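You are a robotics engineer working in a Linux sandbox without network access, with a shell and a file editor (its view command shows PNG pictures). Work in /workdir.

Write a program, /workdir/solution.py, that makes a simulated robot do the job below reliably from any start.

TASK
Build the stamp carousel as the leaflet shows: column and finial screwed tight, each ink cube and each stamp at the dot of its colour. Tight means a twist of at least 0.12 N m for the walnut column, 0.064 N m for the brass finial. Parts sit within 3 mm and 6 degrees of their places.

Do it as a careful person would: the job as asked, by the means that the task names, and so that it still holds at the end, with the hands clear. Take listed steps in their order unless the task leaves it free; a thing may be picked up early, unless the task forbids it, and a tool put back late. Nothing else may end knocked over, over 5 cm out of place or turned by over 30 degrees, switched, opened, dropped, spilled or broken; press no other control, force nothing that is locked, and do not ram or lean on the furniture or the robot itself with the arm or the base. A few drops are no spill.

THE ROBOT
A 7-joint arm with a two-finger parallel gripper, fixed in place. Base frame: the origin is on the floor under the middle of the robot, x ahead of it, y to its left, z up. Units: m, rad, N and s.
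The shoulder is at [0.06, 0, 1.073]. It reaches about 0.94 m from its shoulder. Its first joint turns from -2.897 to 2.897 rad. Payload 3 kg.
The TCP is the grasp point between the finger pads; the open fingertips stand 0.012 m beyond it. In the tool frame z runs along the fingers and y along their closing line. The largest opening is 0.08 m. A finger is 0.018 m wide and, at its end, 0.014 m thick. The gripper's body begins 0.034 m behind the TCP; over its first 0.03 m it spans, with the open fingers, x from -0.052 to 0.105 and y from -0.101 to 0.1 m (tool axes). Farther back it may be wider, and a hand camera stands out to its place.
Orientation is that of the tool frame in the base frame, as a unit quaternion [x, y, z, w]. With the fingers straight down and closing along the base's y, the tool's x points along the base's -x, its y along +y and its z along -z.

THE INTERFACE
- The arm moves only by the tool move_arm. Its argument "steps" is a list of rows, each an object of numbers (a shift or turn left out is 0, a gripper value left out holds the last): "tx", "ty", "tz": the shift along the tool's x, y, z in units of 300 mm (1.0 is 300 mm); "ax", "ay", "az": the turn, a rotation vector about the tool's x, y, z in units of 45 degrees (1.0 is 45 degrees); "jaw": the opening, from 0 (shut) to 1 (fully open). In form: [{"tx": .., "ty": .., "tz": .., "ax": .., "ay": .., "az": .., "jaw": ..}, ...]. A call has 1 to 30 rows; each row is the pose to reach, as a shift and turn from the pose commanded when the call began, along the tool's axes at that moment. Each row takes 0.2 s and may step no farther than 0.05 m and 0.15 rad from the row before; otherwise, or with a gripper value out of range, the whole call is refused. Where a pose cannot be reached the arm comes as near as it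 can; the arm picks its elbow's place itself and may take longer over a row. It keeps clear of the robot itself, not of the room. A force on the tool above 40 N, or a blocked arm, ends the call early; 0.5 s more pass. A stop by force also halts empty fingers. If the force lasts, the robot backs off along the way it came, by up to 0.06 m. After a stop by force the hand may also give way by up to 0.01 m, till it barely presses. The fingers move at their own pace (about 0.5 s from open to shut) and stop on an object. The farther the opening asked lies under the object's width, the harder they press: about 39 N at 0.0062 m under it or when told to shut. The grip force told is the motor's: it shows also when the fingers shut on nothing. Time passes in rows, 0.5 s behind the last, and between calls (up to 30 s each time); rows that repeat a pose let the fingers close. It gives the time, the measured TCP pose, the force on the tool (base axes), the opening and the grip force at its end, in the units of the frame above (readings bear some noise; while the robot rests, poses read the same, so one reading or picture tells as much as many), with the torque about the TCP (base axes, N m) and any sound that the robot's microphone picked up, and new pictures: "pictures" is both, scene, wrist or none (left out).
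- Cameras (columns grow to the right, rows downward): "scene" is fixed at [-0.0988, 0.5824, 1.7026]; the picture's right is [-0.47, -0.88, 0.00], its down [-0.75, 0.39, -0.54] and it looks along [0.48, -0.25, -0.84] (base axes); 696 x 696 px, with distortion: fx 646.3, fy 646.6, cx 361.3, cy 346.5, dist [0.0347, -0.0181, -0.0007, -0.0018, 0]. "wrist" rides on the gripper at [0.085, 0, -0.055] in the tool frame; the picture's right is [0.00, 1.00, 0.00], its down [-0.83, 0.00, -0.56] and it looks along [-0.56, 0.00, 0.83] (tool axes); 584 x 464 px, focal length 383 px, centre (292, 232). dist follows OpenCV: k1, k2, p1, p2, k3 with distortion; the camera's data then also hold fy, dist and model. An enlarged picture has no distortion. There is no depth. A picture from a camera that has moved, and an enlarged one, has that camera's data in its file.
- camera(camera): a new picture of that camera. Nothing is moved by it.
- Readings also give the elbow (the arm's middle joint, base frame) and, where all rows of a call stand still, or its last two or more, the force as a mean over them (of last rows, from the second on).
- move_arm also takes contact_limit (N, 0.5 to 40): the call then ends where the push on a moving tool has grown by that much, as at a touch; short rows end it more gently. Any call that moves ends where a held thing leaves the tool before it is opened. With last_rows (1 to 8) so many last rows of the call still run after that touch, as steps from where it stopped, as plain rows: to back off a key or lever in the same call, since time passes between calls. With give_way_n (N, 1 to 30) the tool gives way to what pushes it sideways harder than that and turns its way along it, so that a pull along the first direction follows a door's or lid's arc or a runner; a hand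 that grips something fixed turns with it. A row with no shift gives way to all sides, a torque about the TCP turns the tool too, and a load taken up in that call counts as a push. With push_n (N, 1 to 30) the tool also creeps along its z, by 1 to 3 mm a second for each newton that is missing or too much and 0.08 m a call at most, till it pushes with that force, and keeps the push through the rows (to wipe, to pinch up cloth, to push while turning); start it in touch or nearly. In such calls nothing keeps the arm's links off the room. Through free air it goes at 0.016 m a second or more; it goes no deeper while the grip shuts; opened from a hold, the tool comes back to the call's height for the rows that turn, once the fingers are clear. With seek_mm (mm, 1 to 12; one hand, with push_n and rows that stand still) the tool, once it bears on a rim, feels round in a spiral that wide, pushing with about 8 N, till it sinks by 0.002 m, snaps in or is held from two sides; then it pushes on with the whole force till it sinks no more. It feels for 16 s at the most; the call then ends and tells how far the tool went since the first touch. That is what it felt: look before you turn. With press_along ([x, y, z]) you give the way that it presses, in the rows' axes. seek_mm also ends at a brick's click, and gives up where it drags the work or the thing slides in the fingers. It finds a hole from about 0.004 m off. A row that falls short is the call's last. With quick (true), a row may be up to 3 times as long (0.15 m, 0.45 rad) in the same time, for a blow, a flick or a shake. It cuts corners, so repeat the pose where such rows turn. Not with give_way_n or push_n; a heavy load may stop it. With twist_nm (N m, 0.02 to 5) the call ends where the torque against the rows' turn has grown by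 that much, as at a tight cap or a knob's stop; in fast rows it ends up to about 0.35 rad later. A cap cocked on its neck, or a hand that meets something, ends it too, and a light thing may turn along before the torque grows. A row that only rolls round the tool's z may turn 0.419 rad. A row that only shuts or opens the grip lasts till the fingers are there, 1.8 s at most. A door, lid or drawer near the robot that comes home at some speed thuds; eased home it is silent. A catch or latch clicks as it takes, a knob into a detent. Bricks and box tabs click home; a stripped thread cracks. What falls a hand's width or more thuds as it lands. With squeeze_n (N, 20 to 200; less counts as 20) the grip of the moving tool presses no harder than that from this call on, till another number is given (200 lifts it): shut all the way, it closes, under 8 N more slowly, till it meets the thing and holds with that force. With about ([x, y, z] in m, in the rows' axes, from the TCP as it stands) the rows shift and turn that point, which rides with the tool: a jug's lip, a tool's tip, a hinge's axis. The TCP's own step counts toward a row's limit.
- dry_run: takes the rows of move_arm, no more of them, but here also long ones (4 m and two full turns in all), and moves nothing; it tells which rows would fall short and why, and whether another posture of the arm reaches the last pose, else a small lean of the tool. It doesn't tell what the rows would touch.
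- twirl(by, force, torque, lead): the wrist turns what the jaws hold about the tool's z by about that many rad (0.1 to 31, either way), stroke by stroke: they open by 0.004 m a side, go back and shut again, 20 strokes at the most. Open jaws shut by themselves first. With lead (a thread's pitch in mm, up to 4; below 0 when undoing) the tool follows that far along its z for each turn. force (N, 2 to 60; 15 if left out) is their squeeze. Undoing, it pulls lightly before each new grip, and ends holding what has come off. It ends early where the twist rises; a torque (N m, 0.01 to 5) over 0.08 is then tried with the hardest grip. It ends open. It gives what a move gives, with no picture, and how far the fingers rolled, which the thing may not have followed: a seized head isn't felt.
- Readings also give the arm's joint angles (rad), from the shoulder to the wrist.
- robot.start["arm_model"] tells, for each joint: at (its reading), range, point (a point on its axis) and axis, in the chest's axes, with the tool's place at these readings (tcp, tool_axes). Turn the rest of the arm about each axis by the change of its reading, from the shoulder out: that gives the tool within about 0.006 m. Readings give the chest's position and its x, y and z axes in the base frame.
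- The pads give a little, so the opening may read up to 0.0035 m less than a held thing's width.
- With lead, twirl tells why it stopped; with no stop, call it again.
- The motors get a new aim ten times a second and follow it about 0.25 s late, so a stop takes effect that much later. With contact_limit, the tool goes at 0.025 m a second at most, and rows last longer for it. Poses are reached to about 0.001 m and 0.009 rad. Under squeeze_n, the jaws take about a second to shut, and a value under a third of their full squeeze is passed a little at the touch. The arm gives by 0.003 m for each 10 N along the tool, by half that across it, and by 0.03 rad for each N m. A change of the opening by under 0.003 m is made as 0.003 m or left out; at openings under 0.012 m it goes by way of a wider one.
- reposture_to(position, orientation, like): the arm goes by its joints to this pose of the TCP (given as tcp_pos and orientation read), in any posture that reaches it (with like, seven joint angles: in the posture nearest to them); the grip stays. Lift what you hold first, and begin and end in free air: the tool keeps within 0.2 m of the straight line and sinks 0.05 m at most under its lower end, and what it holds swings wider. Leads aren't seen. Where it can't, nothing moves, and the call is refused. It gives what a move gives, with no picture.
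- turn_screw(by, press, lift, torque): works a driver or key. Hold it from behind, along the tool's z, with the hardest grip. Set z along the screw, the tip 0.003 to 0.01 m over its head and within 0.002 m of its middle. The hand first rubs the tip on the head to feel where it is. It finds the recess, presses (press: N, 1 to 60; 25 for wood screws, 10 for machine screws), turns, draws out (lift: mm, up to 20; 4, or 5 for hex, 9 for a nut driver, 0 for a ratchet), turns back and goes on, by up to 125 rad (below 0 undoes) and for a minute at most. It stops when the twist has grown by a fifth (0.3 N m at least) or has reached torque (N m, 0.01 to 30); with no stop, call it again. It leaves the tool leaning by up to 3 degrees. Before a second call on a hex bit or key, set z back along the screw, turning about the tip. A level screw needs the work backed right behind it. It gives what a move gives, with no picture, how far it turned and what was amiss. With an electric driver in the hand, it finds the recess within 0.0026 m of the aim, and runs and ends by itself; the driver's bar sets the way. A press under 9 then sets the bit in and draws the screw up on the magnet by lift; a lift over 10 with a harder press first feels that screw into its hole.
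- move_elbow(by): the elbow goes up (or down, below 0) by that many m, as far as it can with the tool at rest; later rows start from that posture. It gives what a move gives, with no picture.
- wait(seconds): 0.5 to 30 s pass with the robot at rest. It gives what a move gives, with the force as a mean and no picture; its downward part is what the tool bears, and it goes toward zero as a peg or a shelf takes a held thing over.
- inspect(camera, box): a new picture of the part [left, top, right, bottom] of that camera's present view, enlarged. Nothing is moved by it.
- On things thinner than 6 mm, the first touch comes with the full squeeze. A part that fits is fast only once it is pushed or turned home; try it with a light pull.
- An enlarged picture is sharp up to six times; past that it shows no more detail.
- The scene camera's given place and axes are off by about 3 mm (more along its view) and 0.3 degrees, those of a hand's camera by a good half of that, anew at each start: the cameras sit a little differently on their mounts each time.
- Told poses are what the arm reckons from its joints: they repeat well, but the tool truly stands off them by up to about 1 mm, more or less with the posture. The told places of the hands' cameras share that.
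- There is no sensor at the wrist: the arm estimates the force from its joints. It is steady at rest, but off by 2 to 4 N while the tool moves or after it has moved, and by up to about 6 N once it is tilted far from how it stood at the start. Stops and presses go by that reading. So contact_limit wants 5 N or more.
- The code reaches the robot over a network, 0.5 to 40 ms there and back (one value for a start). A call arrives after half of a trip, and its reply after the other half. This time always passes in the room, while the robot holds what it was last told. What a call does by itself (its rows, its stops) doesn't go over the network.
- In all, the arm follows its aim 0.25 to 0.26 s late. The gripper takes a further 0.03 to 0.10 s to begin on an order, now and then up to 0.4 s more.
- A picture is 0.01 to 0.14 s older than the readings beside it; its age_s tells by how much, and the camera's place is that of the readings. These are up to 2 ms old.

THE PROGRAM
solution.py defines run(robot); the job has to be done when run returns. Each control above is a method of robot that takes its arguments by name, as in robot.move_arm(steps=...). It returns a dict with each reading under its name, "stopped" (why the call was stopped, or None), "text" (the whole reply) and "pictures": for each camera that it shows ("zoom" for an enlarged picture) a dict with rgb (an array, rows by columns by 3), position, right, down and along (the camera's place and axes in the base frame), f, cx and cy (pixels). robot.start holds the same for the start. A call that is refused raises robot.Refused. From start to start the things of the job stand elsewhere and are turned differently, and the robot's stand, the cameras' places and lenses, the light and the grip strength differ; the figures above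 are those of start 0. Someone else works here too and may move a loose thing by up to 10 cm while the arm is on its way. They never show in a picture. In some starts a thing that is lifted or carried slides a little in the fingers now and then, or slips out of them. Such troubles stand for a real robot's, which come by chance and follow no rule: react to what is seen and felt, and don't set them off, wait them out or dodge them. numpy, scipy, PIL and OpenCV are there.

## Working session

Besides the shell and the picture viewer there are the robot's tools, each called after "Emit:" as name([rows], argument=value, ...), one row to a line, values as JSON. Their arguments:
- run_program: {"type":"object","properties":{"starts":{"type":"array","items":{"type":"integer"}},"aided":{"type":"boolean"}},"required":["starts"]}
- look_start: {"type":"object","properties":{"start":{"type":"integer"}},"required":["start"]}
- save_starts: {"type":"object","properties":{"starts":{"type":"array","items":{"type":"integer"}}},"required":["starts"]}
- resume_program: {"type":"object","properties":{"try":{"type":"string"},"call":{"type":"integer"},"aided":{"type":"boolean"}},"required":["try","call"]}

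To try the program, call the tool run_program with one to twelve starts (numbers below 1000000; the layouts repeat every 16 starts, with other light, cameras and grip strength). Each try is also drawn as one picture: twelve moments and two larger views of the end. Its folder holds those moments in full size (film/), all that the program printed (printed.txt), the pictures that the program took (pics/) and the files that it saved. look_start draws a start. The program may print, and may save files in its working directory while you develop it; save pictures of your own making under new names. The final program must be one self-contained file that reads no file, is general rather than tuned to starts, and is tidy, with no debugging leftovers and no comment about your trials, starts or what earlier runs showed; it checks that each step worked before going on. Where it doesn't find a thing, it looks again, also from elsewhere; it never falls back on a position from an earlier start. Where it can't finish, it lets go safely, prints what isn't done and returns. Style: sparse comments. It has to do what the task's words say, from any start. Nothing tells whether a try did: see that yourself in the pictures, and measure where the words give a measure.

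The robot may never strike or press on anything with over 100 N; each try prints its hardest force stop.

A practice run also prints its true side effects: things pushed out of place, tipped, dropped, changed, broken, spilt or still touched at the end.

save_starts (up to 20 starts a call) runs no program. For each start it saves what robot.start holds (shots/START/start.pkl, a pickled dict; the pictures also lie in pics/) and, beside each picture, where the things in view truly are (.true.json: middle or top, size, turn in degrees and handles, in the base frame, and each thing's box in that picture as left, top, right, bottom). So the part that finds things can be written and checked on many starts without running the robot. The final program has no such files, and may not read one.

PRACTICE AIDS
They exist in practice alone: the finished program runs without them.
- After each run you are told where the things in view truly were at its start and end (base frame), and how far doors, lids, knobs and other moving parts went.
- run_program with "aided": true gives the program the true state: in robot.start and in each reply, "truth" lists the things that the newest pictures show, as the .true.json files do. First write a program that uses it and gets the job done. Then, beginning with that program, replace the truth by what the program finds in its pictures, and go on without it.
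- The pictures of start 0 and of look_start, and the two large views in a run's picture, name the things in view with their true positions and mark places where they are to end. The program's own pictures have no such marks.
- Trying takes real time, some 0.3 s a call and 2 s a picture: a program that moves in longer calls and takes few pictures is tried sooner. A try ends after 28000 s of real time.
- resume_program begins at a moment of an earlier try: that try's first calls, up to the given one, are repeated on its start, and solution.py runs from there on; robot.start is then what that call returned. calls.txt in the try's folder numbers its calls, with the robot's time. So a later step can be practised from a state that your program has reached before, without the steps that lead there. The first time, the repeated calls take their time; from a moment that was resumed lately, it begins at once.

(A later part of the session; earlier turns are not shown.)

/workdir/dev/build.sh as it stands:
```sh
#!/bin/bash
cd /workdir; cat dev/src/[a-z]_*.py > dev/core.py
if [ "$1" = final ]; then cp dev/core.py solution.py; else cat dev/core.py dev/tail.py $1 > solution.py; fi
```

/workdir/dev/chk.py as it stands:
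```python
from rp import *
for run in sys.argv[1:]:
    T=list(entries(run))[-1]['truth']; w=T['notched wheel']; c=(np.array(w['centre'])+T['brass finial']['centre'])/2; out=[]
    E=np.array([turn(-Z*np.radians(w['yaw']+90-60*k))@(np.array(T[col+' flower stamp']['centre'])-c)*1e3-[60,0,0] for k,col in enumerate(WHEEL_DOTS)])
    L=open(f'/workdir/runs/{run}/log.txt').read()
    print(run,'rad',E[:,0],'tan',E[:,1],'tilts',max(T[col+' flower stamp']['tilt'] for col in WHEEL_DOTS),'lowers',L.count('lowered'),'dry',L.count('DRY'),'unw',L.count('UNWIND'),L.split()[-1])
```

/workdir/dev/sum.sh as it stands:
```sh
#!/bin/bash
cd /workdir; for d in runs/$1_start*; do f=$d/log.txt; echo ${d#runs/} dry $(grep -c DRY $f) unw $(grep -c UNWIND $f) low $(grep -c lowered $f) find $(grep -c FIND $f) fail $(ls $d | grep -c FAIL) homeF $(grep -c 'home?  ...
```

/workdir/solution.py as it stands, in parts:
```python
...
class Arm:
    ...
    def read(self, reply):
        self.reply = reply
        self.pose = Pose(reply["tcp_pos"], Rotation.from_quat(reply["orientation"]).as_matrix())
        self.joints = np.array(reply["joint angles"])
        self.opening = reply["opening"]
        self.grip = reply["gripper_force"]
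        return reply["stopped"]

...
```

Emit:
run_program(starts=[105,110,113,116,121,142])

```text
start 105: the program ran to its end; ended at 1455 s after 892 calls; force stops 0; side effects: none; picture: runs/054_start105/film.png
truly, at the start (base frame, m): carousel foot middle [0.17, 0.511, 0.764], turned 0.0 degrees; red ink cube middle [0.035, 0.516, 0.759], turned 8.0 degrees; green ink cube middle [-0.011, 0.389, 0.759], turned 113.0 degrees; blue ink cube middle [0.022, 0.63, 0.759], turned 54.0 degrees; black ink cube middle [0.011, 0.458, 0.759], turned 166.0 degrees; notched wheel middle [-0.162, 0.473, 0.759], turned 56.0 degrees; pink flower stamp middle [0.48, 0.576, 0.781], turned 0.0 degrees; orange flower stamp middle [0.368, 0.384, 0.781], turned 38.0 degrees; yellow flower stamp middle [0.503, 0.484, 0.781], turned -174.0 degrees; green flower stamp middle [0.437, 0.375, 0.781], turned 126.0 degrees; blue flower stamp middle [0.385, 0.581, 0.781], turned 0.0 degrees; purple flower stamp middle [0.39, 0.501, 0.781], turned 0.0 degrees; walnut column middle [0.305, 0.571, 0.811], turned 0.0 degrees; brass finial middle [0.305, 0.451, 0.759], turned 0.0 degrees; teal craft board middle [0.17, 0.501, 0.751], turned 0.0 degrees
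truly, at the end (base frame, m): carousel foot middle [0.17, 0.511, 0.764], turned 0.0 degrees; red ink cube middle [0.126, 0.467, 0.771], turned 0.0 degrees; green ink cube middle [0.214, 0.466, 0.771], turned 90.0 degrees; blue ink cube middle [0.213, 0.555, 0.771], turned -90.0 degrees; black ink cube middle [0.125, 0.555, 0.771], turned 179.0 degrees; notched wheel middle [0.169, 0.51, 0.872], turned -14.0 degrees; pink flower stamp middle [0.156, 0.452, 0.853], turned -12.0 degrees; orange flower stamp middle [0.212, 0.468, 0.853], turned 84.0 degrees; yellow flower stamp middle [0.227, 0.528, 0.853], turned -64.0 degrees; green flower stamp middle [0.184, 0.569, 0.853], turned -49.0 degrees; blue flower stamp middle [0.126, 0.552, 0.853], turned -109.0 degrees; purple flower stamp middle [0.111, 0.494, 0.853], turned -89.0 degrees; walnut column middle [0.17, 0.511, 0.829], turned 57.0 degrees; brass finial middle [0.17, 0.511, 0.893], turned -1.0 degrees; teal craft board middle [0.17, 0.501, 0.751], turned 0.0 degrees
Mishap: the blue cube slipped out of the fingers
Mishap: the blue cube slipped out of the fingers
Mishap: the green stamp slipped out of the fingers
The carousel is built.

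start 110: the program ran to its end; ended at 1523 s after 885 calls; force stops 0; side effects: none; picture: runs/054_start110/film.png
truly, at the start (base frame, m): carousel foot middle [0.134, 0.475, 0.764], turned 0.0 degrees; red ink cube middle [-0.001, 0.48, 0.759], turned 8.0 degrees; green ink cube middle [-0.056, 0.334, 0.759], turned 137.0 degrees; blue ink cube middle [-0.001, 0.55, 0.759], turned 8.0 degrees; black ink cube middle [0.023, 0.335, 0.759], turned 47.0 degrees; notched wheel middle [-0.178, 0.508, 0.759], turned -105.0 degrees; pink flower stamp middle [0.438, 0.586, 0.781], turned -159.0 degrees; orange flower stamp middle [0.349, 0.385, 0.781], turned 0.0 degrees; yellow flower stamp middle [0.449, 0.46, 0.781], turned 0.0 degrees; green flower stamp middle [0.423, 0.378, 0.781], turned 144.0 degrees; blue flower stamp middle [0.349, 0.545, 0.781], turned 0.0 degrees; purple flower stamp middle [0.354, 0.465, 0.781], turned 0.0 degrees; walnut column middle [0.269, 0.535, 0.811], turned 0.0 degrees; brass finial middle [0.251, 0.291, 0.75], turned -124.0 degrees; teal craft board middle [0.134, 0.465, 0.751], turned 0.0 degrees; leaflet middle [0.112, 0.825, 0.873], turned 2.0 degrees
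truly, at the end (base frame, m): carousel foot middle [0.134, 0.475, 0.764], turned 0.0 degrees; red ink cube middle [0.091, 0.431, 0.771], turned 0.0 degrees; green ink cube middle [0.178, 0.431, 0.771], turned 89.0 degrees; blue ink cube middle [0.178, 0.519, 0.771], turned -90.0 degrees; black ink cube middle [0.091, 0.519, 0.771], turned -1.0 degrees; notched wheel middle [0.135, 0.475, 0.872], turned -8.0 degrees; pink flower stamp middle [0.127, 0.416, 0.853], turned -180.0 degrees; orange flower stamp middle [0.181, 0.437, 0.853], turned 55.0 degrees; yellow flower stamp middle [0.19, 0.497, 0.853], turned 112.0 degrees; green flower stamp middle [0.143, 0.534, 0.853], turned -42.0 degrees; blue flower stamp middle [0.088, 0.511, 0.853], turned -99.0 degrees; purple flower stamp middle [0.079, 0.452, 0.853], turned -83.0 degrees; walnut column middle [0.134, 0.475, 0.829], turned 60.0 degrees; brass finial middle [0.134, 0.475, 0.893], turned 154.0 degrees; teal craft board middle [0.134, 0.465, 0.751], turned 0.0 degrees
The carousel is built.

start 113: the program ran to its end; ended at 1504 s after 936 calls; force stops 0; side effects: none; picture: runs/054_start113/film.png
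truly, at the start (base frame, m): carousel foot middle [0.482, 0.342, 0.764], turned -44.0 degrees; red ink cube middle [0.388, 0.44, 0.759], turned -36.0 degrees; green ink cube middle [0.294, 0.311, 0.757], turned -170.0 degrees; blue ink cube middle [0.437, 0.49, 0.759], turned -36.0 degrees; black ink cube middle [0.336, 0.386, 0.759], turned -50.0 degrees; notched wheel middle [0.27, 0.592, 0.759], turned -25.0 degrees; pink flower stamp middle [0.769, 0.195, 0.781], turned -53.0 degrees; orange flower stamp middle [0.507, 0.017, 0.747], turned -100.0 degrees; yellow flower stamp middle [0.729, 0.103, 0.781], turned -165.0 degrees; green flower stamp middle [0.664, 0.018, 0.781], turned -2.0 degrees; blue flower stamp middle [0.684, 0.242, 0.781], turned -44.0 degrees; purple flower stamp middle [0.649, 0.175, 0.781], turned -23.0 degrees; walnut column middle [0.62, 0.291, 0.811], turned -44.0 degrees; brass finial middle [0.399, 0.202, 0.75], turned -88.0 degrees; teal craft board middle [0.475, 0.335, 0.751], turned -44.0 degrees
truly, at the end (base frame, m): carousel foot middle [0.482, 0.342, 0.764], turned -44.0 degrees; red ink cube middle [0.42, 0.342, 0.771], turned -44.0 degrees; green ink cube middle [0.483, 0.28, 0.771], turned -134.0 degrees; blue ink cube middle [0.544, 0.344, 0.771], turned -134.0 degrees; black ink cube middle [0.481, 0.404, 0.771], turned -134.0 degrees; notched wheel middle [0.482, 0.342, 0.872], turned -56.0 degrees; pink flower stamp middle [0.432, 0.309, 0.853], turned -81.0 degrees; orange flower stamp middle [0.487, 0.283, 0.853], turned 34.0 degrees; yellow flower stamp middle [0.535, 0.316, 0.853], turned -58.0 degrees; green flower stamp middle [0.531, 0.376, 0.853], turned 166.0 degrees; blue flower stamp middle [0.477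, 0.402, 0.853], turned -132.0 degrees; purple flower stamp middle [0.428, 0.369, 0.853], turned -109.0 degrees; walnut column middle [0.482, 0.342, 0.829], turned 3.0 degrees; brass finial middle [0.482, 0.342, 0.893], turned -10.0 degrees; teal craft board middle [0.475, 0.335, 0.751], turned -44.0 degrees
Mishap: the green cube slipped out of the fingers
Mishap: the wheel slipped out of the fingers
Mishap: the blue stamp slipped out of the fingers
The carousel is built.

start 116: the program ran to its end; ended at 1389 s after 826 calls; force stops 0; side effects: none; picture: runs/054_start116/film.png
truly, at the start (base frame, m): carousel foot middle [0.24, 0.511, 0.764], turned 0.0 degrees; red ink cube middle [0.105, 0.516, 0.759], turned 8.0 degrees; green ink cube middle [0.047, 0.396, 0.759], turned 95.0 degrees; blue ink cube middle [0.105, 0.586, 0.759], turned 8.0 degrees; black ink cube middle [0.115, 0.383, 0.759], turned -140.0 degrees; notched wheel middle [-0.11, 0.586, 0.759], turned -135.0 degrees; pink flower stamp middle [0.55, 0.576, 0.781], turned 0.0 degrees; orange flower stamp middle [0.461, 0.414, 0.781], turned -44.0 degrees; yellow flower stamp middle [0.573, 0.457, 0.781], turned -33.0 degrees; green flower stamp middle [0.542, 0.311, 0.753], turned 152.0 degrees; blue flower stamp middle [0.437, 0.605, 0.781], turned 42.0 degrees; purple flower stamp middle [0.443, 0.497, 0.781], turned 125.0 degrees; walnut column middle [0.375, 0.571, 0.811], turned 0.0 degrees; brass finial middle [0.39, 0.385, 0.759], turned -82.0 degrees; teal craft board middle [0.24, 0.501, 0.751], turned 0.0 degrees
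truly, at the end (base frame, m): carousel foot middle [0.24, 0.51, 0.764], turned 0.0 degrees; red ink cube middle [0.196, 0.466, 0.771], turned 0.0 degrees; green ink cube middle [0.284, 0.466, 0.771], turned 91.0 degrees; blue ink cube middle [0.284, 0.554, 0.771], turned -90.0 degrees; black ink cube middle [0.196, 0.554, 0.771], turned 180.0 degrees; notched wheel middle [0.24, 0.511, 0.872], turned -44.0 degrees; pink flower stamp middle [0.197, 0.468, 0.853], turned -45.0 degrees; orange flower stamp middle [0.255, 0.452, 0.853], turned -28.0 degrees; yellow flower stamp middle [0.298, 0.494, 0.853], turned 43.0 degrees; green flower stamp middle [0.282, 0.554, 0.853], turned 64.0 degrees; blue flower stamp middle [0.224, 0.567, 0.853], turned -159.0 degrees; purple flower stamp middle [0.183, 0.525, 0.853], turned 21.0 degrees; walnut column middle [0.24, 0.51, 0.829], turned 49.0 degrees; brass finial middle [0.24, 0.51, 0.893], turned 0.0 degrees; teal craft board middle [0.24, 0.501, 0.751], turned 0.0 degrees
The carousel is built.

start 121: the program ran to its end; ended at 1365 s after 835 calls; force stops 0; side effects: none; picture: runs/054_start121/film.png
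truly, at the start (base frame, m): carousel foot middle [0.17, 0.511, 0.764], turned 0.0 degrees; red ink cube middle [0.035, 0.516, 0.759], turned 8.0 degrees; green ink cube middle [-0.011, 0.389, 0.759], turned 113.0 degrees; blue ink cube middle [0.022, 0.63, 0.759], turned 54.0 degrees; black ink cube middle [0.011, 0.458, 0.759], turned 166.0 degrees; notched wheel middle [-0.162, 0.473, 0.759], turned 56.0 degrees; pink flower stamp middle [0.48, 0.576, 0.781], turned 0.0 degrees; orange flower stamp middle [0.368, 0.384, 0.781], turned 38.0 degrees; yellow flower stamp middle [0.503, 0.484, 0.781], turned -174.0 degrees; green flower stamp middle [0.437, 0.375, 0.781], turned 126.0 degrees; blue flower stamp middle [0.385, 0.581, 0.781], turned 0.0 degrees; purple flower stamp middle [0.39, 0.501, 0.781], turned 0.0 degrees; walnut column middle [0.305, 0.571, 0.811], turned 0.0 degrees; brass finial middle [0.305, 0.451, 0.759], turned 0.0 degrees; teal craft board middle [0.17, 0.501, 0.751], turned 0.0 degrees; leaflet middle [0.187, 0.864, 0.873], turned -10.0 degrees
truly, at the end (base frame, m): carousel foot middle [0.169, 0.51, 0.764], turned 0.0 degrees; red ink cube middle [0.126, 0.466, 0.771], turned 0.0 degrees; green ink cube middle [0.213, 0.467, 0.771], turned 90.0 degrees; blue ink cube middle [0.213, 0.554, 0.771], turned -90.0 degrees; black ink cube middle [0.125, 0.555, 0.771], turned -180.0 degrees; notched wheel middle [0.169, 0.511, 0.872], turned -9.0 degrees; pink flower stamp middle [0.159, 0.451, 0.853], turned -26.0 degrees; orange flower stamp middle [0.216, 0.474, 0.853], turned 91.0 degrees; yellow flower stamp middle [0.225, 0.532, 0.853], turned -64.0 degrees; green flower stamp middle [0.179, 0.57, 0.853], turned -63.0 degrees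; blue flower stamp middle [0.122, 0.548, 0.853], turned -103.0 degrees; purple flower stamp middle [0.114, 0.489, 0.853], turned -74.0 degrees; walnut column middle [0.169, 0.51, 0.829], turned 57.0 degrees; brass finial middle [0.169, 0.51, 0.893], turned 0.0 degrees; teal craft board middle [0.17, 0.501, 0.751], turned 0.0 degrees
The carousel is built.

start 142: the program ran to its end; ended at 1488 s after 876 calls; force stops 0; side effects: none; picture: runs/054_start142/film.png
truly, at the start (base frame, m): carousel foot middle [0.134, 0.475, 0.764], turned 0.0 degrees; red ink cube middle [-0.001, 0.48, 0.759], turned 8.0 degrees; green ink cube middle [-0.056, 0.334, 0.759], turned 137.0 degrees; blue ink cube middle [-0.001, 0.55, 0.759], turned 8.0 degrees; black ink cube middle [0.023, 0.335, 0.759], turned 47.0 degrees; notched wheel middle [-0.178, 0.508, 0.759], turned -105.0 degrees; pink flower stamp middle [0.438, 0.586, 0.781], turned -159.0 degrees; orange flower stamp middle [0.349, 0.385, 0.781], turned 0.0 degrees; yellow flower stamp middle [0.449, 0.46, 0.781], turned 0.0 degrees; green flower stamp middle [0.423, 0.378, 0.781], turned 144.0 degrees; blue flower stamp middle [0.349, 0.545, 0.781], turned 0.0 degrees; purple flower stamp middle [0.354, 0.465, 0.781], turned 0.0 degrees; walnut column middle [0.269, 0.535, 0.811], turned 0.0 degrees; brass finial middle [0.251, 0.291, 0.75], turned -124.0 degrees; teal craft board middle [0.134, 0.465, 0.751], turned 0.0 degrees
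truly, at the end (base frame, m): carousel foot middle [0.135, 0.474, 0.764], turned 1.0 degrees; red ink cube middle [0.092, 0.429, 0.771], turned 1.0 degrees; green ink cube middle [0.179, 0.43, 0.771], turned 90.0 degrees; blue ink cube middle [0.178, 0.518, 0.771], turned -90.0 degrees; black ink cube middle [0.09, 0.518, 0.771], turned 0.0 degrees; notched wheel middle [0.134, 0.473, 0.872], turned -5.0 degrees; pink flower stamp middle [0.13, 0.414, 0.853], turned -176.0 degrees; orange flower stamp middle [0.184, 0.439, 0.853], turned 56.0 degrees; yellow flower stamp middle [0.189, 0.499, 0.853], turned 115.0 degrees; green flower stamp middle [0.138, 0.533, 0.853], turned -40.0 degrees; blue flower stamp middle [0.086, 0.508, 0.853], turned -119.0 degrees; purple flower stamp middle [0.079, 0.448, 0.853], turned -81.0 degrees; walnut column middle [0.135, 0.474, 0.829], turned 61.0 degrees; brass finial middle [0.135, 0.474, 0.893], turned 156.0 degrees; teal craft board middle [0.134, 0.465, 0.751], turned 0.0 degrees
The carousel is built.
```

```bash
cd /workdir; cp dev/final_v4.py solution.py; r=$(ls runs | tail -1 | cut -c1-3); dev/sum.sh $r; for f in runs/${r}_*/log.txt; do echo $f; grep "  opening" $f | awk '{printf "%s/%s ", $4, $5}'; echo; grep -E "twirl" $f | grep -oE "rolled: [0-9.]+|torque asked" | tr '\n' ' '; echo; grep -E "TROUBLE|leant|passed its limit|REFUSED" $f | cut -c1-170; done
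```

```text
054_start105 dry 0 unw 7 low 14 find 0 fail 0 homeF 1 tr 3 892 1454.7 END cpu 77
054_start110 dry 0 unw 6 low 18 find 0 fail 0 homeF 1 tr 0 885 1522.8 END cpu 68
054_start113 dry 0 unw 3 low 17 find 1 fail 2 homeF 0 tr 3 936 1503.8 END cpu 68
054_start116 dry 0 unw 3 low 15 find 0 fail 0 homeF 0 tr 0 826 1389.2 END cpu 59
054_start121 dry 0 unw 3 low 14 find 1 fail 1 homeF 0 tr 0 835 1365.1 END cpu 63
054_start142 dry 0 unw 6 low 19 find 0 fail 0 homeF 1 tr 0 876 1487.5 END cpu 66
runs/054_start105/log.txt
0.0314/23.6 0.0314/23.1 0.0314/23.7 0.0314/23.4 0.0314/23.1 0.0314/22.3 0.0112/25.7 0.0274/22.9 0.0252/23.1 0.0227/22.2 0.023/22.4 0.023/22.6 0.023/22.9 0.023/22.8 0.023/22.4 0.023/23.1 0.0227/22.7 
rolled: 10.001 rolled: 10.001 rolled: 2.74 torque asked rolled: 0.035 torque asked rolled: 10.001 rolled: 10.001 rolled: 10.001 rolled: 5.341 torque asked rolled: 0.035 torque asked 
 110  131.4 TROUBLE the blue cube slipped out of the fingers
 149  181.8 TROUBLE the blue cube slipped out of the fingers
 765 1265.8 TROUBLE the green stamp slipped out of the fingers
runs/054_start110/log.txt
0.0312/25.3 0.0312/24.9 0.0312/24.7 0.0312/25.6 0.0114/25.4 0.0296/25.1 0.0251/25.6 0.0251/25.8 0.0251/25.4 0.0251/25.5 0.0232/25.1 0.0228/25.1 0.0228/25.2 0.0228/26.2 0.0228/24.3 0.0228/25.2 0.0228/25.5 
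rolled: 10.001 rolled: 10.001 rolled: 2.723 torque asked rolled: 0.017 torque asked rolled: 10.001 rolled: 10.001 rolled: 10.001 rolled: 5.166 torque asked rolled: 0.035 torque asked 
runs/054_start113/log.txt
0.0313/25.6 0.0313/25.5 0.0313/25.4 0.0313/25.1 0.0313/23.4 0.0313/23.1 0.0113/20.4 0.029/24.6 0.0284/25.5 0.0255/25.3 0.0229/24.7 0.0307/24.8 0.0229/23.2 0.0229/25.6 0.0229/23.8 0.0229/24.3 0.0229/25.2 0.0229/22.8 0.0229/23.9 
rolled: 10.001 rolled: 10.001 rolled: 2.897 torque asked rolled: 0.017 torque asked rolled: 10.001 rolled: 10.001 rolled: 10.001 rolled: 5.707 torque asked rolled: 0.017 torque asked 
 191  252.9 TROUBLE the green cube slipped out of the fingers
 399  614.8 TROUBLE the wheel slipped out of the fingers
 814 1326.8 TROUBLE the blue stamp slipped out of the fingers
runs/054_start116/log.txt
0.0311/24.3 0.0311/24.4 0.0315/23.7 0.0311/24.2 0.0112/24.4 0.0283/23.9 0.0252/23.4 0.0227/24.0 0.0231/24.8 0.0231/24.1 0.0227/23.8 0.0227/23.7 0.0227/23.8 0.0227/24.2 0.0227/24.0 0.0227/23.9 
rolled: 10.001 rolled: 10.001 rolled: 2.793 torque asked rolled: 0.017 torque asked rolled: 10.001 rolled: 10.001 rolled: 10.001 rolled: 5.341 torque asked rolled: 0.035 torque asked 
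runs/054_start121/log.txt
0.0312/26.8 0.0312/26.8 0.0312/27.1 0.0312/26.6 0.0113/26.9 0.0274/26.7 0.025/26.4 0.0228/27.2 0.0228/27.1 0.0228/27.1 0.0228/27.3 0.0228/27.2 0.0228/27.4 0.0228/27.4 0.0229/26.8 0.0226/27.0 
rolled: 10.001 rolled: 10.001 rolled: 2.985 torque asked rolled: 0.017 torque asked rolled: 10.001 rolled: 10.001 rolled: 10.001 rolled: 5.341 torque asked rolled: 0.035 torque asked 
runs/054_start142/log.txt
0.0313/25.4 0.0313/24.9 0.0313/25.1 0.0313/24.5 0.0113/24.1 0.0294/24.9 0.0251/25.4 0.0251/25.7 0.0253/25.1 0.023/24.3 0.023/24.6 0.023/24.1 0.023/24.8 0.0228/24.9 0.0228/24.4 0.023/23.8 
rolled: 10.001 rolled: 10.001 rolled: 2.723 torque asked rolled: 0.017 torque asked rolled: 10.001 rolled: 10.001 rolled: 10.001 rolled: 5.358 torque asked rolled: 0.035 torque asked 
```

```bash
cd /workdir; dev/build.sh final; cp solution.py dev/final_v5.py; cp -r dev/src dev/src_v5; md5sum solution.py; python3 -c "import ast;ast.parse(open('solution.py').read())"; awk 'length>120' solution.py | wc -l; grep -cE "open\(|pickle|imwrite|truth|DEV" solution.py; diff dev/final_v4.py solution.py; python3 -c "print([100000+1009*k for k in range(16)], [(100000+1009*k)%16 for k in range(16)])"
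```

```text
90d8b8851164e81fb86427001641554f  solution.py
0
0
396c396
<     def set_jaws(self, opening):
---
>     def set_jaws(self, opening, squeeze=200):
398c398
<         self.read(self.robot.move_arm(steps=[row, row], pictures="none"))
---
>         self.read(self.robot.move_arm(steps=[row, row], squeeze_n=squeeze, pictures="none"))
1209a1210,1214
>     def is_ahead(self, tool):
>         """Whether the arm can draw back from the pose without turning toward its stand."""
>         q = self.arm.chain.solve(tool + -HOVER * tool.axis)
>         return q is not None and abs(q[0]) < SIDEWAYS
> 
1214,1216c1219,1220
<         retreat = -tool.axis * 1.3 * HOVER
<         return (self.can_work(tool, retreat, opening, 20 * MM, (), (part, tool.inverse() @ pose))
<                 and abs(self.arm.chain.solve(tool + retreat)[0]) < SIDEWAYS)
---
>         load = (part, tool.inverse() @ pose)
>         return self.is_ahead(tool) and self.can_work(tool, -tool.axis * 1.3 * HOVER, opening, 20 * MM, (), load)
1224c1228,1231
<         for choosy, spot in itertools.product((True, False) if rest == ON_SIDE else (False,), spots):
---
>         wishes = [self.is_ahead]
>         if rest == ON_SIDE:
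>             wishes.insert(0, lambda tool: self.can_stand_up(part, tool @ load[1], opening))
>         for kept, spot in itertools.product(range(len(wishes), -1, -1), spots):
1226c1233
<                 if (not choosy or self.can_stand_up(part, tool @ load[1], opening)) and all(
---
>                 if all(wish(tool) for wish in wishes[:kept]) and all(
1252a1260
> CARRYING_SQUEEZE = 25  # a part that snags should slide in the fingers rather than be forced
1528c1536
<         arm.set_jaws(0)
---
>         arm.set_jaws(0, CARRYING_SQUEEZE)
[100000, 101009, 102018, 103027, 104036, 105045, 106054, 107063, 108072, 109081, 110090, 111099, 112108, 113117, 114126, 115135] [0, 1, 2, 3, 4, 5, 6, 7, 8, 9, 10, 11, 12, 13, 14, 15]
```

Emit:
run_program(starts=[100000,101009,102018,103027,104036,105045,106054,107063])

```text
start 100000: the program ran to its end; ended at 1402 s after 813 calls; force stops 0; side effects: none; picture: runs/055_start100000/film.png
truly, at the start (base frame, m): carousel foot middle [0.454, 0.251, 0.764], turned -87.0 degrees; red ink cube middle [0.389, 0.44, 0.759], turned -37.0 degrees; green ink cube middle [0.214, 0.395, 0.758], turned -93.0 degrees; blue ink cube middle [0.439, 0.49, 0.759], turned -37.0 degrees; black ink cube middle [0.3, 0.351, 0.759], turned -76.0 degrees; notched wheel middle [0.225, 0.582, 0.759], turned 100.0 degrees; pink flower stamp middle [0.776, 0.215, 0.781], turned 172.0 degrees; orange flower stamp middle [0.576, 0.09, 0.781], turned 68.0 degrees; yellow flower stamp middle [0.71, 0.105, 0.781], turned -45.0 degrees; green flower stamp middle [0.649, 0.03, 0.781], turned 90.0 degrees; blue flower stamp middle [0.713, 0.244, 0.781], turned 27.0 degrees; purple flower stamp middle [0.677, 0.166, 0.781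], turned 57.0 degrees; walnut column middle [0.619, 0.288, 0.811], turned -45.0 degrees; brass finial middle [0.584, 0.2, 0.759], turned -98.0 degrees; teal craft board middle [0.474, 0.334, 0.751], turned -45.0 degrees
truly, at the end (base frame, m): carousel foot middle [0.453, 0.251, 0.764], turned -87.0 degrees; green ink cube middle [0.411, 0.204, 0.771], turned -86.0 degrees; blue ink cube middle [0.499, 0.21, 0.771], turned 4.0 degrees; black ink cube middle [0.494, 0.297, 0.771], turned -177.0 degrees; notched wheel middle [0.453, 0.251, 0.872], turned -97.0 degrees; pink flower stamp middle [0.392, 0.259, 0.853], turned 102.0 degrees; orange flower stamp middle [0.417, 0.201, 0.853], turned 64.0 degrees; yellow flower stamp middle [0.476, 0.196, 0.853], turned 9.0 degrees; green flower stamp middle [0.514, 0.244, 0.853], turned -143.0 degrees; blue flower stamp middle [0.489, 0.299, 0.853], turned 179.0 degrees; purple flower stamp middle [0.43, 0.305, 0.853], turned -49.0 degrees; walnut column middle [0.453, 0.251, 0.829], turned -4.0 degrees; brass finial middle [0.453, 0.251, 0.893], turned -115.0 degrees; teal craft board middle [0.474, 0.334, 0.751], turned -45.0 degrees
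The carousel is built.

start 101009: the program ran to its end; ended at 1430 s after 886 calls; force stops 0; side effects: none; picture: runs/055_start101009/film.png
truly, at the start (base frame, m): carousel foot middle [0.482, 0.342, 0.764], turned -44.0 degrees; red ink cube middle [0.388, 0.44, 0.759], turned -36.0 degrees; green ink cube middle [0.294, 0.311, 0.757], turned -170.0 degrees; blue ink cube middle [0.437, 0.49, 0.759], turned -36.0 degrees; black ink cube middle [0.336, 0.386, 0.759], turned -50.0 degrees; notched wheel middle [0.27, 0.592, 0.759], turned -25.0 degrees; pink flower stamp middle [0.769, 0.195, 0.781], turned -53.0 degrees; orange flower stamp middle [0.507, 0.017, 0.747], turned -100.0 degrees; yellow flower stamp middle [0.729, 0.103, 0.781], turned -165.0 degrees; green flower stamp middle [0.664, 0.018, 0.781], turned -2.0 degrees; blue flower stamp middle [0.684, 0.242, 0.781], turned -44.0 degrees; purple flower stamp middle [0.649, 0.175, 0.781], turned -23.0 degrees; walnut column middle [0.62, 0.291, 0.811], turned -44.0 degrees; brass finial middle [0.399, 0.202, 0.75], turned -88.0 degrees; teal craft board middle [0.475, 0.335, 0.751], turned -44.0 degrees
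truly, at the end (base frame, m): carousel foot middle [0.481, 0.343, 0.764], turned -44.0 degrees; red ink cube middle [0.419, 0.342, 0.771], turned -44.0 degrees; green ink cube middle [0.482, 0.281, 0.771], turned -134.0 degrees; blue ink cube middle [0.544, 0.343, 0.771], turned -134.0 degrees; black ink cube middle [0.48, 0.405, 0.771], turned -135.0 degrees; notched wheel middle [0.481, 0.343, 0.872], turned -61.0 degrees; pink flower stamp middle [0.429, 0.313, 0.853], turned -89.0 degrees; orange flower stamp middle [0.48, 0.282, 0.853], turned 37.0 degrees; yellow flower stamp middle [0.533, 0.313, 0.853], turned -64.0 degrees; green flower stamp middle [0.535, 0.373, 0.853], turned 161.0 degrees; blue flower stamp middle [0.481, 0.403, 0.853], turned -156.0 degrees; purple flower stamp middle [0.429, 0.374, 0.853], turned -115.0 degrees; walnut column middle [0.481, 0.343, 0.829], turned 2.0 degrees; brass finial middle [0.481, 0.343, 0.893], turned -14.0 degrees; teal craft board middle [0.475, 0.335, 0.751], turned -44.0 degrees
The carousel is built.

start 102018: the program ran to its end; ended at 1328 s after 806 calls; force stops 0; side effects: none; picture: runs/055_start102018/film.png
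truly, at the start (base frame, m): carousel foot middle [0.276, 0.546, 0.764], turned 0.0 degrees; red ink cube middle [0.141, 0.551, 0.759], turned 8.0 degrees; green ink cube middle [0.133, 0.407, 0.759], turned -38.0 degrees; blue ink cube middle [0.141, 0.621, 0.759], turned 8.0 degrees; black ink cube middle [0.141, 0.476, 0.759], turned -6.0 degrees; notched wheel middle [-0.087, 0.59, 0.759], turned -90.0 degrees; pink flower stamp middle [0.586, 0.611, 0.781], turned 0.0 degrees; orange flower stamp middle [0.508, 0.436, 0.781], turned -21.0 degrees; yellow flower stamp middle [0.591, 0.531, 0.781], turned 0.0 degrees; green flower stamp middle [0.636, 0.455, 0.781], turned 155.0 degrees; blue flower stamp middle [0.491, 0.636, 0.781], turned -89.0 degrees; purple flower stamp middle [0.521, 0.562, 0.781], turned 136.0 degrees; walnut column middle [0.411, 0.606, 0.811], turned 0.0 degrees; brass finial middle [0.412, 0.424, 0.759], turned 97.0 degrees
truly, at the end (base frame, m): carousel foot middle [0.276, 0.546, 0.764], turned 0.0 degrees; red ink cube middle [0.232, 0.502, 0.771], turned 0.0 degrees; green ink cube middle [0.32, 0.502, 0.771], turned -90.0 degrees; blue ink cube middle [0.319, 0.591, 0.771], turned -90.0 degrees; black ink cube middle [0.232, 0.59, 0.771], turned 0.0 degrees; notched wheel middle [0.276, 0.546, 0.872], turned -6.0 degrees; pink flower stamp middle [0.268, 0.486, 0.853], turned 8.0 degrees; orange flower stamp middle [0.324, 0.511, 0.853], turned 33.0 degrees; yellow flower stamp middle [0.331, 0.57, 0.853], turned 114.0 degrees; green flower stamp middle [0.283, 0.606, 0.853], turned -38.0 degrees; blue flower stamp middle [0.227, 0.582, 0.853], turned 152.0 degrees; purple flower stamp middle [0.22, 0.523, 0.853], turned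 75.0 degrees; walnut column middle [0.276, 0.546, 0.829], turned 47.0 degrees; brass finial middle [0.276, 0.546, 0.893], turned 117.0 degrees; teal craft board middle [0.276, 0.536, 0.751], turned 0.0 degrees
Mishap: the black cube slipped out of the fingers
The carousel is built.

start 103027: the program ran to its end; ended at 1469 s after 875 calls; force stops 0; side effects: none; picture: runs/055_start103027/film.png
truly, at the start (base frame, m): carousel foot middle [0.134, 0.617, 0.764], turned 0.0 degrees; red ink cube middle [-0.001, 0.622, 0.759], turned 8.0 degrees; green ink cube middle [-0.067, 0.46, 0.756], turned -155.0 degrees; blue ink cube middle [-0.001, 0.692, 0.759], turned 8.0 degrees; black ink cube middle [-0.002, 0.515, 0.759], turned 82.0 degrees; notched wheel middle [-0.208, 0.632, 0.759], turned 68.0 degrees; pink flower stamp middle [0.433, 0.675, 0.781], turned 79.0 degrees; orange flower stamp middle [0.349, 0.474, 0.781], turned 111.0 degrees; yellow flower stamp middle [0.449, 0.602, 0.781], turned 0.0 degrees; green flower stamp middle [0.576, 0.486, 0.754], turned 89.0 degrees; blue flower stamp middle [0.335, 0.706, 0.781], turned -121.0 degrees; purple flower stamp middle [0.354, 0.607, 0.781], turned 0.0 degrees; walnut column middle [0.269, 0.677, 0.811], turned 0.0 degrees; brass finial middle [0.234, 0.511, 0.759], turned -90.0 degrees; teal craft board middle [0.134, 0.607, 0.751], turned 0.0 degrees
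truly, at the end (base frame, m): carousel foot middle [0.134, 0.617, 0.764], turned 0.0 degrees; red ink cube middle [0.091, 0.572, 0.771], turned 0.0 degrees; green ink cube middle [0.179, 0.573, 0.771], turned 180.0 degrees; blue ink cube middle [0.178, 0.661, 0.771], turned -90.0 degrees; black ink cube middle [0.091, 0.66, 0.771], turned 0.0 degrees; notched wheel middle [0.134, 0.617, 0.872], turned -14.0 degrees; pink flower stamp middle [0.119, 0.56, 0.853], turned 52.0 degrees; orange flower stamp middle [0.178, 0.576, 0.853], turned 147.0 degrees; yellow flower stamp middle [0.192, 0.634, 0.853], turned 93.0 degrees; green flower stamp middle [0.148, 0.676, 0.853], turned 14.0 degrees; blue flower stamp middle [0.091, 0.659, 0.853], turned 131.0 degrees; purple flower stamp middle [0.077, 0.6, 0.853], turned -75.0 degrees; walnut column middle [0.134, 0.617, 0.829], turned 47.0 degrees; brass finial middle [0.134, 0.617, 0.893], turned -42.0 degrees; teal craft board middle [0.134, 0.607, 0.751], turned 0.0 degrees
The carousel is built.

start 104036: the program ran to its end; ended at 1454 s after 856 calls; force stops 0; side effects: none; picture: runs/055_start104036/film.png
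truly, at the start (base frame, m): carousel foot middle [0.24, 0.511, 0.764], turned 0.0 degrees; red ink cube middle [0.105, 0.516, 0.759], turned 8.0 degrees; green ink cube middle [0.047, 0.396, 0.759], turned 95.0 degrees; blue ink cube middle [0.105, 0.586, 0.759], turned 8.0 degrees; black ink cube middle [0.115, 0.383, 0.759], turned -141.0 degrees; notched wheel middle [-0.11, 0.586, 0.759], turned -136.0 degrees; pink flower stamp middle [0.55, 0.576, 0.781], turned 0.0 degrees; orange flower stamp middle [0.461, 0.414, 0.781], turned -45.0 degrees; yellow flower stamp middle [0.573, 0.457, 0.781], turned -33.0 degrees; green flower stamp middle [0.542, 0.311, 0.753], turned 152.0 degrees; blue flower stamp middle [0.437, 0.605, 0.781], turned 42.0 degrees; purple flower stamp middle [0.443, 0.497, 0.781], turned 125.0 degrees; walnut column middle [0.375, 0.571, 0.811], turned 0.0 degrees; brass finial middle [0.39, 0.385, 0.759], turned -83.0 degrees; teal craft board middle [0.24, 0.501, 0.751], turned 0.0 degrees
truly, at the end (base frame, m): carousel foot middle [0.241, 0.511, 0.764], turned 0.0 degrees; red ink cube middle [0.197, 0.467, 0.771], turned 0.0 degrees; green ink cube middle [0.285, 0.467, 0.771], turned 90.0 degrees; blue ink cube middle [0.285, 0.554, 0.771], turned -90.0 degrees; black ink cube middle [0.197, 0.555, 0.771], turned -180.0 degrees; notched wheel middle [0.241, 0.511, 0.872], turned -39.0 degrees; pink flower stamp middle [0.202, 0.465, 0.853], turned -38.0 degrees; orange flower stamp middle [0.262, 0.455, 0.853], turned -28.0 degrees; yellow flower stamp middle [0.3, 0.501, 0.853], turned 47.0 degrees; green flower stamp middle [0.279, 0.557, 0.853], turned 68.0 degrees; blue flower stamp middle [0.221, 0.566, 0.853],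 turned -154.0 degrees; purple flower stamp middle [0.183, 0.522, 0.853], turned 28.0 degrees; walnut column middle [0.241, 0.511, 0.829], turned 49.0 degrees; brass finial middle [0.241, 0.511, 0.893], turned -1.0 degrees; teal craft board middle [0.24, 0.501, 0.751], turned 0.0 degrees
The carousel is built.

start 105045: the program ran to its end; ended at 1417 s after 843 calls; force stops 0; side effects: none; picture: runs/055_start105045/film.png
truly, at the start (base frame, m): carousel foot middle [0.311, 0.581, 0.764], turned 0.0 degrees; red ink cube middle [0.176, 0.586, 0.759], turned 8.0 degrees; green ink cube middle [0.132, 0.429, 0.757], turned -173.0 degrees; blue ink cube middle [0.164, 0.702, 0.759], turned 179.0 degrees; black ink cube middle [0.148, 0.527, 0.759], turned 149.0 degrees; notched wheel middle [-0.046, 0.548, 0.759], turned -35.0 degrees; pink flower stamp middle [0.621, 0.646, 0.781], turned 0.0 degrees; orange flower stamp middle [0.538, 0.456, 0.781], turned -172.0 degrees; yellow flower stamp middle [0.652, 0.585, 0.781], turned 64.0 degrees; green flower stamp middle [0.619, 0.461, 0.781], turned -73.0 degrees; blue flower stamp middle [0.554, 0.687, 0.781], turned -8.0 degrees; purple flower stamp middle [0.556, 0.561, 0.781], turned -56.0 degrees; walnut column middle [0.446, 0.641, 0.811], turned 0.0 degrees; brass finial middle [0.477, 0.535, 0.759], turned -87.0 degrees
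truly, at the end (base frame, m): carousel foot middle [0.311, 0.581, 0.764], turned 0.0 degrees; red ink cube middle [0.267, 0.537, 0.771], turned 0.0 degrees; green ink cube middle [0.355, 0.536, 0.771], turned 180.0 degrees; blue ink cube middle [0.355, 0.625, 0.771], turned 91.0 degrees; black ink cube middle [0.267, 0.626, 0.771], turned -180.0 degrees; notched wheel middle [0.311, 0.581, 0.872], turned -5.0 degrees; pink flower stamp middle [0.306, 0.521, 0.853], turned 10.0 degrees; orange flower stamp middle [0.36, 0.547, 0.853], turned -116.0 degrees; yellow flower stamp middle [0.366, 0.606, 0.853], turned -166.0 degrees; green flower stamp middle [0.316, 0.64, 0.853], turned 81.0 degrees; blue flower stamp middle [0.262, 0.615, 0.853], turned -96.0 degrees; purple flower stamp middle [0.256, 0.555, 0.853], turned -121.0 degrees; walnut column middle [0.311, 0.581, 0.829], turned 46.0 degrees; brass finial middle [0.311, 0.581, 0.893], turned -83.0 degrees; teal craft board middle [0.311, 0.571, 0.751], turned 0.0 degrees
The carousel is built.

start 106054: the program ran to its end; ended at 1410 s after 848 calls; force stops 0; side effects: none; picture: runs/055_start106054/film.png
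truly, at the start (base frame, m): carousel foot middle [0.276, 0.617, 0.764], turned 0.0 degrees; red ink cube middle [0.141, 0.622, 0.759], turned 8.0 degrees; green ink cube middle [0.017, 0.519, 0.759], turned -109.0 degrees; blue ink cube middle [0.137, 0.725, 0.759], turned -130.0 degrees; black ink cube middle [0.161, 0.482, 0.759], turned 27.0 degrees; notched wheel middle [-0.023, 0.653, 0.759], turned 52.0 degrees; pink flower stamp middle [0.576, 0.721, 0.781], turned 135.0 degrees; orange flower stamp middle [0.487, 0.482, 0.781], turned 147.0 degrees; yellow flower stamp middle [0.591, 0.602, 0.781], turned 0.0 degrees; green flower stamp middle [0.571, 0.493, 0.781], turned 65.0 degrees; blue flower stamp middle [0.507, 0.733, 0.781], turned -61.0 degrees; purple flower stamp middle [0.484, 0.556, 0.781], turned 23.0 degrees; walnut column middle [0.411, 0.677, 0.811], turned 0.0 degrees; brass finial middle [0.411, 0.557, 0.759], turned 0.0 degrees
truly, at the end (base frame, m): carousel foot middle [0.276, 0.617, 0.764], turned 0.0 degrees; red ink cube middle [0.232, 0.572, 0.771], turned 0.0 degrees; green ink cube middle [0.32, 0.573, 0.771], turned 180.0 degrees; blue ink cube middle [0.32, 0.661, 0.771], turned 90.0 degrees; black ink cube middle [0.232, 0.661, 0.771], turned 0.0 degrees; notched wheel middle [0.276, 0.617, 0.872], turned -4.0 degrees; pink flower stamp middle [0.272, 0.556, 0.853], turned 71.0 degrees; orange flower stamp middle [0.325, 0.584, 0.853], turned -158.0 degrees; yellow flower stamp middle [0.33, 0.644, 0.853], turned 115.0 degrees; green flower stamp middle [0.28, 0.676, 0.853], turned -139.0 degrees; blue flower stamp middle [0.227, 0.651, 0.853], turned -166.0 degrees; purple flower stamp middle [0.222, 0.592, 0.853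], turned -41.0 degrees; walnut column middle [0.276, 0.617, 0.829], turned 49.0 degrees; brass finial middle [0.276, 0.617, 0.893], turned 38.0 degrees; teal craft board middle [0.276, 0.607, 0.751], turned 0.0 degrees
The carousel is built.

start 107063: the program ran to its end; ended at 1290 s after 760 calls; force stops 0; side effects: none; picture: runs/055_start107063/film.png
truly, at the start (base frame, m): carousel foot middle [0.134, 0.617, 0.764], turned 0.0 degrees; red ink cube middle [-0.033, 0.537, 0.759], turned -51.0 degrees; green ink cube middle [-0.115, 0.456, 0.756], turned -129.0 degrees; blue ink cube middle [-0.001, 0.692, 0.759], turned 8.0 degrees; black ink cube middle [-0.004, 0.472, 0.759], turned -86.0 degrees; notched wheel middle [-0.18, 0.587, 0.759], turned -144.0 degrees; pink flower stamp middle [0.442, 0.704, 0.781], turned -30.0 degrees; orange flower stamp middle [0.366, 0.508, 0.781], turned 38.0 degrees; yellow flower stamp middle [0.47, 0.584, 0.781], turned 172.0 degrees; green flower stamp middle [0.467, 0.503, 0.781], turned 36.0 degrees; blue flower stamp middle [0.371, 0.71, 0.781], turned -6.0 degrees; purple flower stamp middle [0.373, 0.588, 0.781], turned 26.0 degrees; walnut column middle [0.269, 0.677, 0.811], turned 0.0 degrees; brass finial middle [0.231, 0.484, 0.759], turned -173.0 degrees; teal craft board middle [0.134, 0.607, 0.751], turned 0.0 degrees
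truly, at the end (base frame, m): carousel foot middle [0.134, 0.617, 0.764], turned 0.0 degrees; red ink cube middle [0.09, 0.573, 0.771], turned -90.0 degrees; green ink cube middle [0.178, 0.572, 0.771], turned 90.0 degrees; blue ink cube middle [0.178, 0.66, 0.771], turned -90.0 degrees; black ink cube middle [0.091, 0.66, 0.771], turned 180.0 degrees; notched wheel middle [0.135, 0.617, 0.872], turned -38.0 degrees; pink flower stamp middle [0.097, 0.57, 0.853], turned -96.0 degrees; orange flower stamp middle [0.157, 0.561, 0.853], turned 45.0 degrees; yellow flower stamp middle [0.193, 0.609, 0.853], turned -120.0 degrees; green flower stamp middle [0.171, 0.664, 0.853], turned 178.0 degrees; blue flower stamp middle [0.113, 0.673, 0.853], turned 159.0 degrees; purple flower stamp middle [0.076, 0.627, 0.853], turned -90.0 degrees; walnut column middle [0.134, 0.617, 0.829], turned 46.0 degrees; brass finial middle [0.134, 0.617, 0.893], turned -126.0 degrees; teal craft board middle [0.134, 0.607, 0.751], turned 0.0 degrees
The carousel is built.
```

```bash
cd /workdir && md5sum solution.py dev/final_v5.py && cat /tmp/m/chk.py && head -c 1500 /tmp/m/b.py && ls runs | tail -12
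```

```text
90d8b8851164e81fb86427001641554f  solution.py
90d8b8851164e81fb86427001641554f  dev/final_v5.py
import numpy as np
# foot(x,y,yaw) | cubes red,green,blue,black (x,y,yaw) | wheel(x,y,yaw) | pink orange yellow green blue purple | column, finial
def check(D):
    for s,t in D.items():
        f,c,w,st,ax=[np.array(x.split(),float) for x in t.split('|')]
        c=c.reshape(4,3); st=st.reshape(6,2); ax=np.vstack([ax.reshape(2,2),w[:2]])
        z=((c[:,0]-f[0])+1j*(c[:,1]-f[1]))*np.exp(-1j*np.radians(f[2]))
        ce=abs(z-np.array([-44-44j,44-44j,44+44j,-44+44j])); cy=abs((c[:,2]-f[2]+45)%90-45)
        ang=np.radians(w[2]+90-60*np.array([3,2,1,0,5,4]))
        e=((st[:,0]-w[0])+1j*(st[:,1]-w[1]))*np.exp(-1j*ang)-60
        print(s,'cubes %.1f mm %.0f deg'%(np.nanmax(ce),np.nanmax(cy)),'| axis parts %.1f mm'%np.linalg.norm(ax-f[:2],axis=1).max(),'| stamps %.1f mm'%abs(e).max())
from chk import check
check({
80000:"454 251 -87|408 293 3 413 204 -87 500 209 4 495 298 -177|454 251 -97|395 257 418 202 478 196 514 243 491 298 432 305|454 251 454 251",
81009:"481 343 -44|419 341 -44 481 280 -135 543 343 -134 480 405 -135|481 342 -63|429 316 480 283 530 309 534 371 484 402 430 374|481 343 481 343",
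82018:"276 544 -1|232 501 0 319 500 -90 319 588 -90 232 588 0|276 544 6|281 485 330 519 325 579 270 604 221 568 229 509|276 544 276 544",
83027:"134 617 0|90 572 0 179 572 180 178 661 -90 90 661 0|134 617 -3|131 557 185 585 188 645 137 677 84 650 81 590|134 617 134 617",
84036:"241 511 0|197 467 -1 285 468 90 284 555 -91 196 555 179|241 512 -35|206 464 265 457 301 505 275 561 217 566 182 518|241 511 241 511",
85045:"311 581 0|267 537 0 356 537 180 356 625 89 268 625 -180|312 581 -9|302 522 359 544 367 602 320 641 265 619 255 559|311 581 311 581",
86054:"276 616 0|232 573 0 320 573 -180 321 660 90 232 661 -1|276 617 -9|267 559 324 580 332 639 284 675 229 653 220 596|276 616 276 616",
87063:"135 617 0|91 573 -90 178 572 90 179 660 -90 91 661 -180|135 617 -40|96 573 155 561 195 608 173 662 115 674 75 627|135 617 135 617"})
054_start113
054_start116
054_start121
054_start142
055_start100000
055_start101009
055_start102018
055_start103027
055_start104036
055_start105045
055_start106054
055_start107063
```

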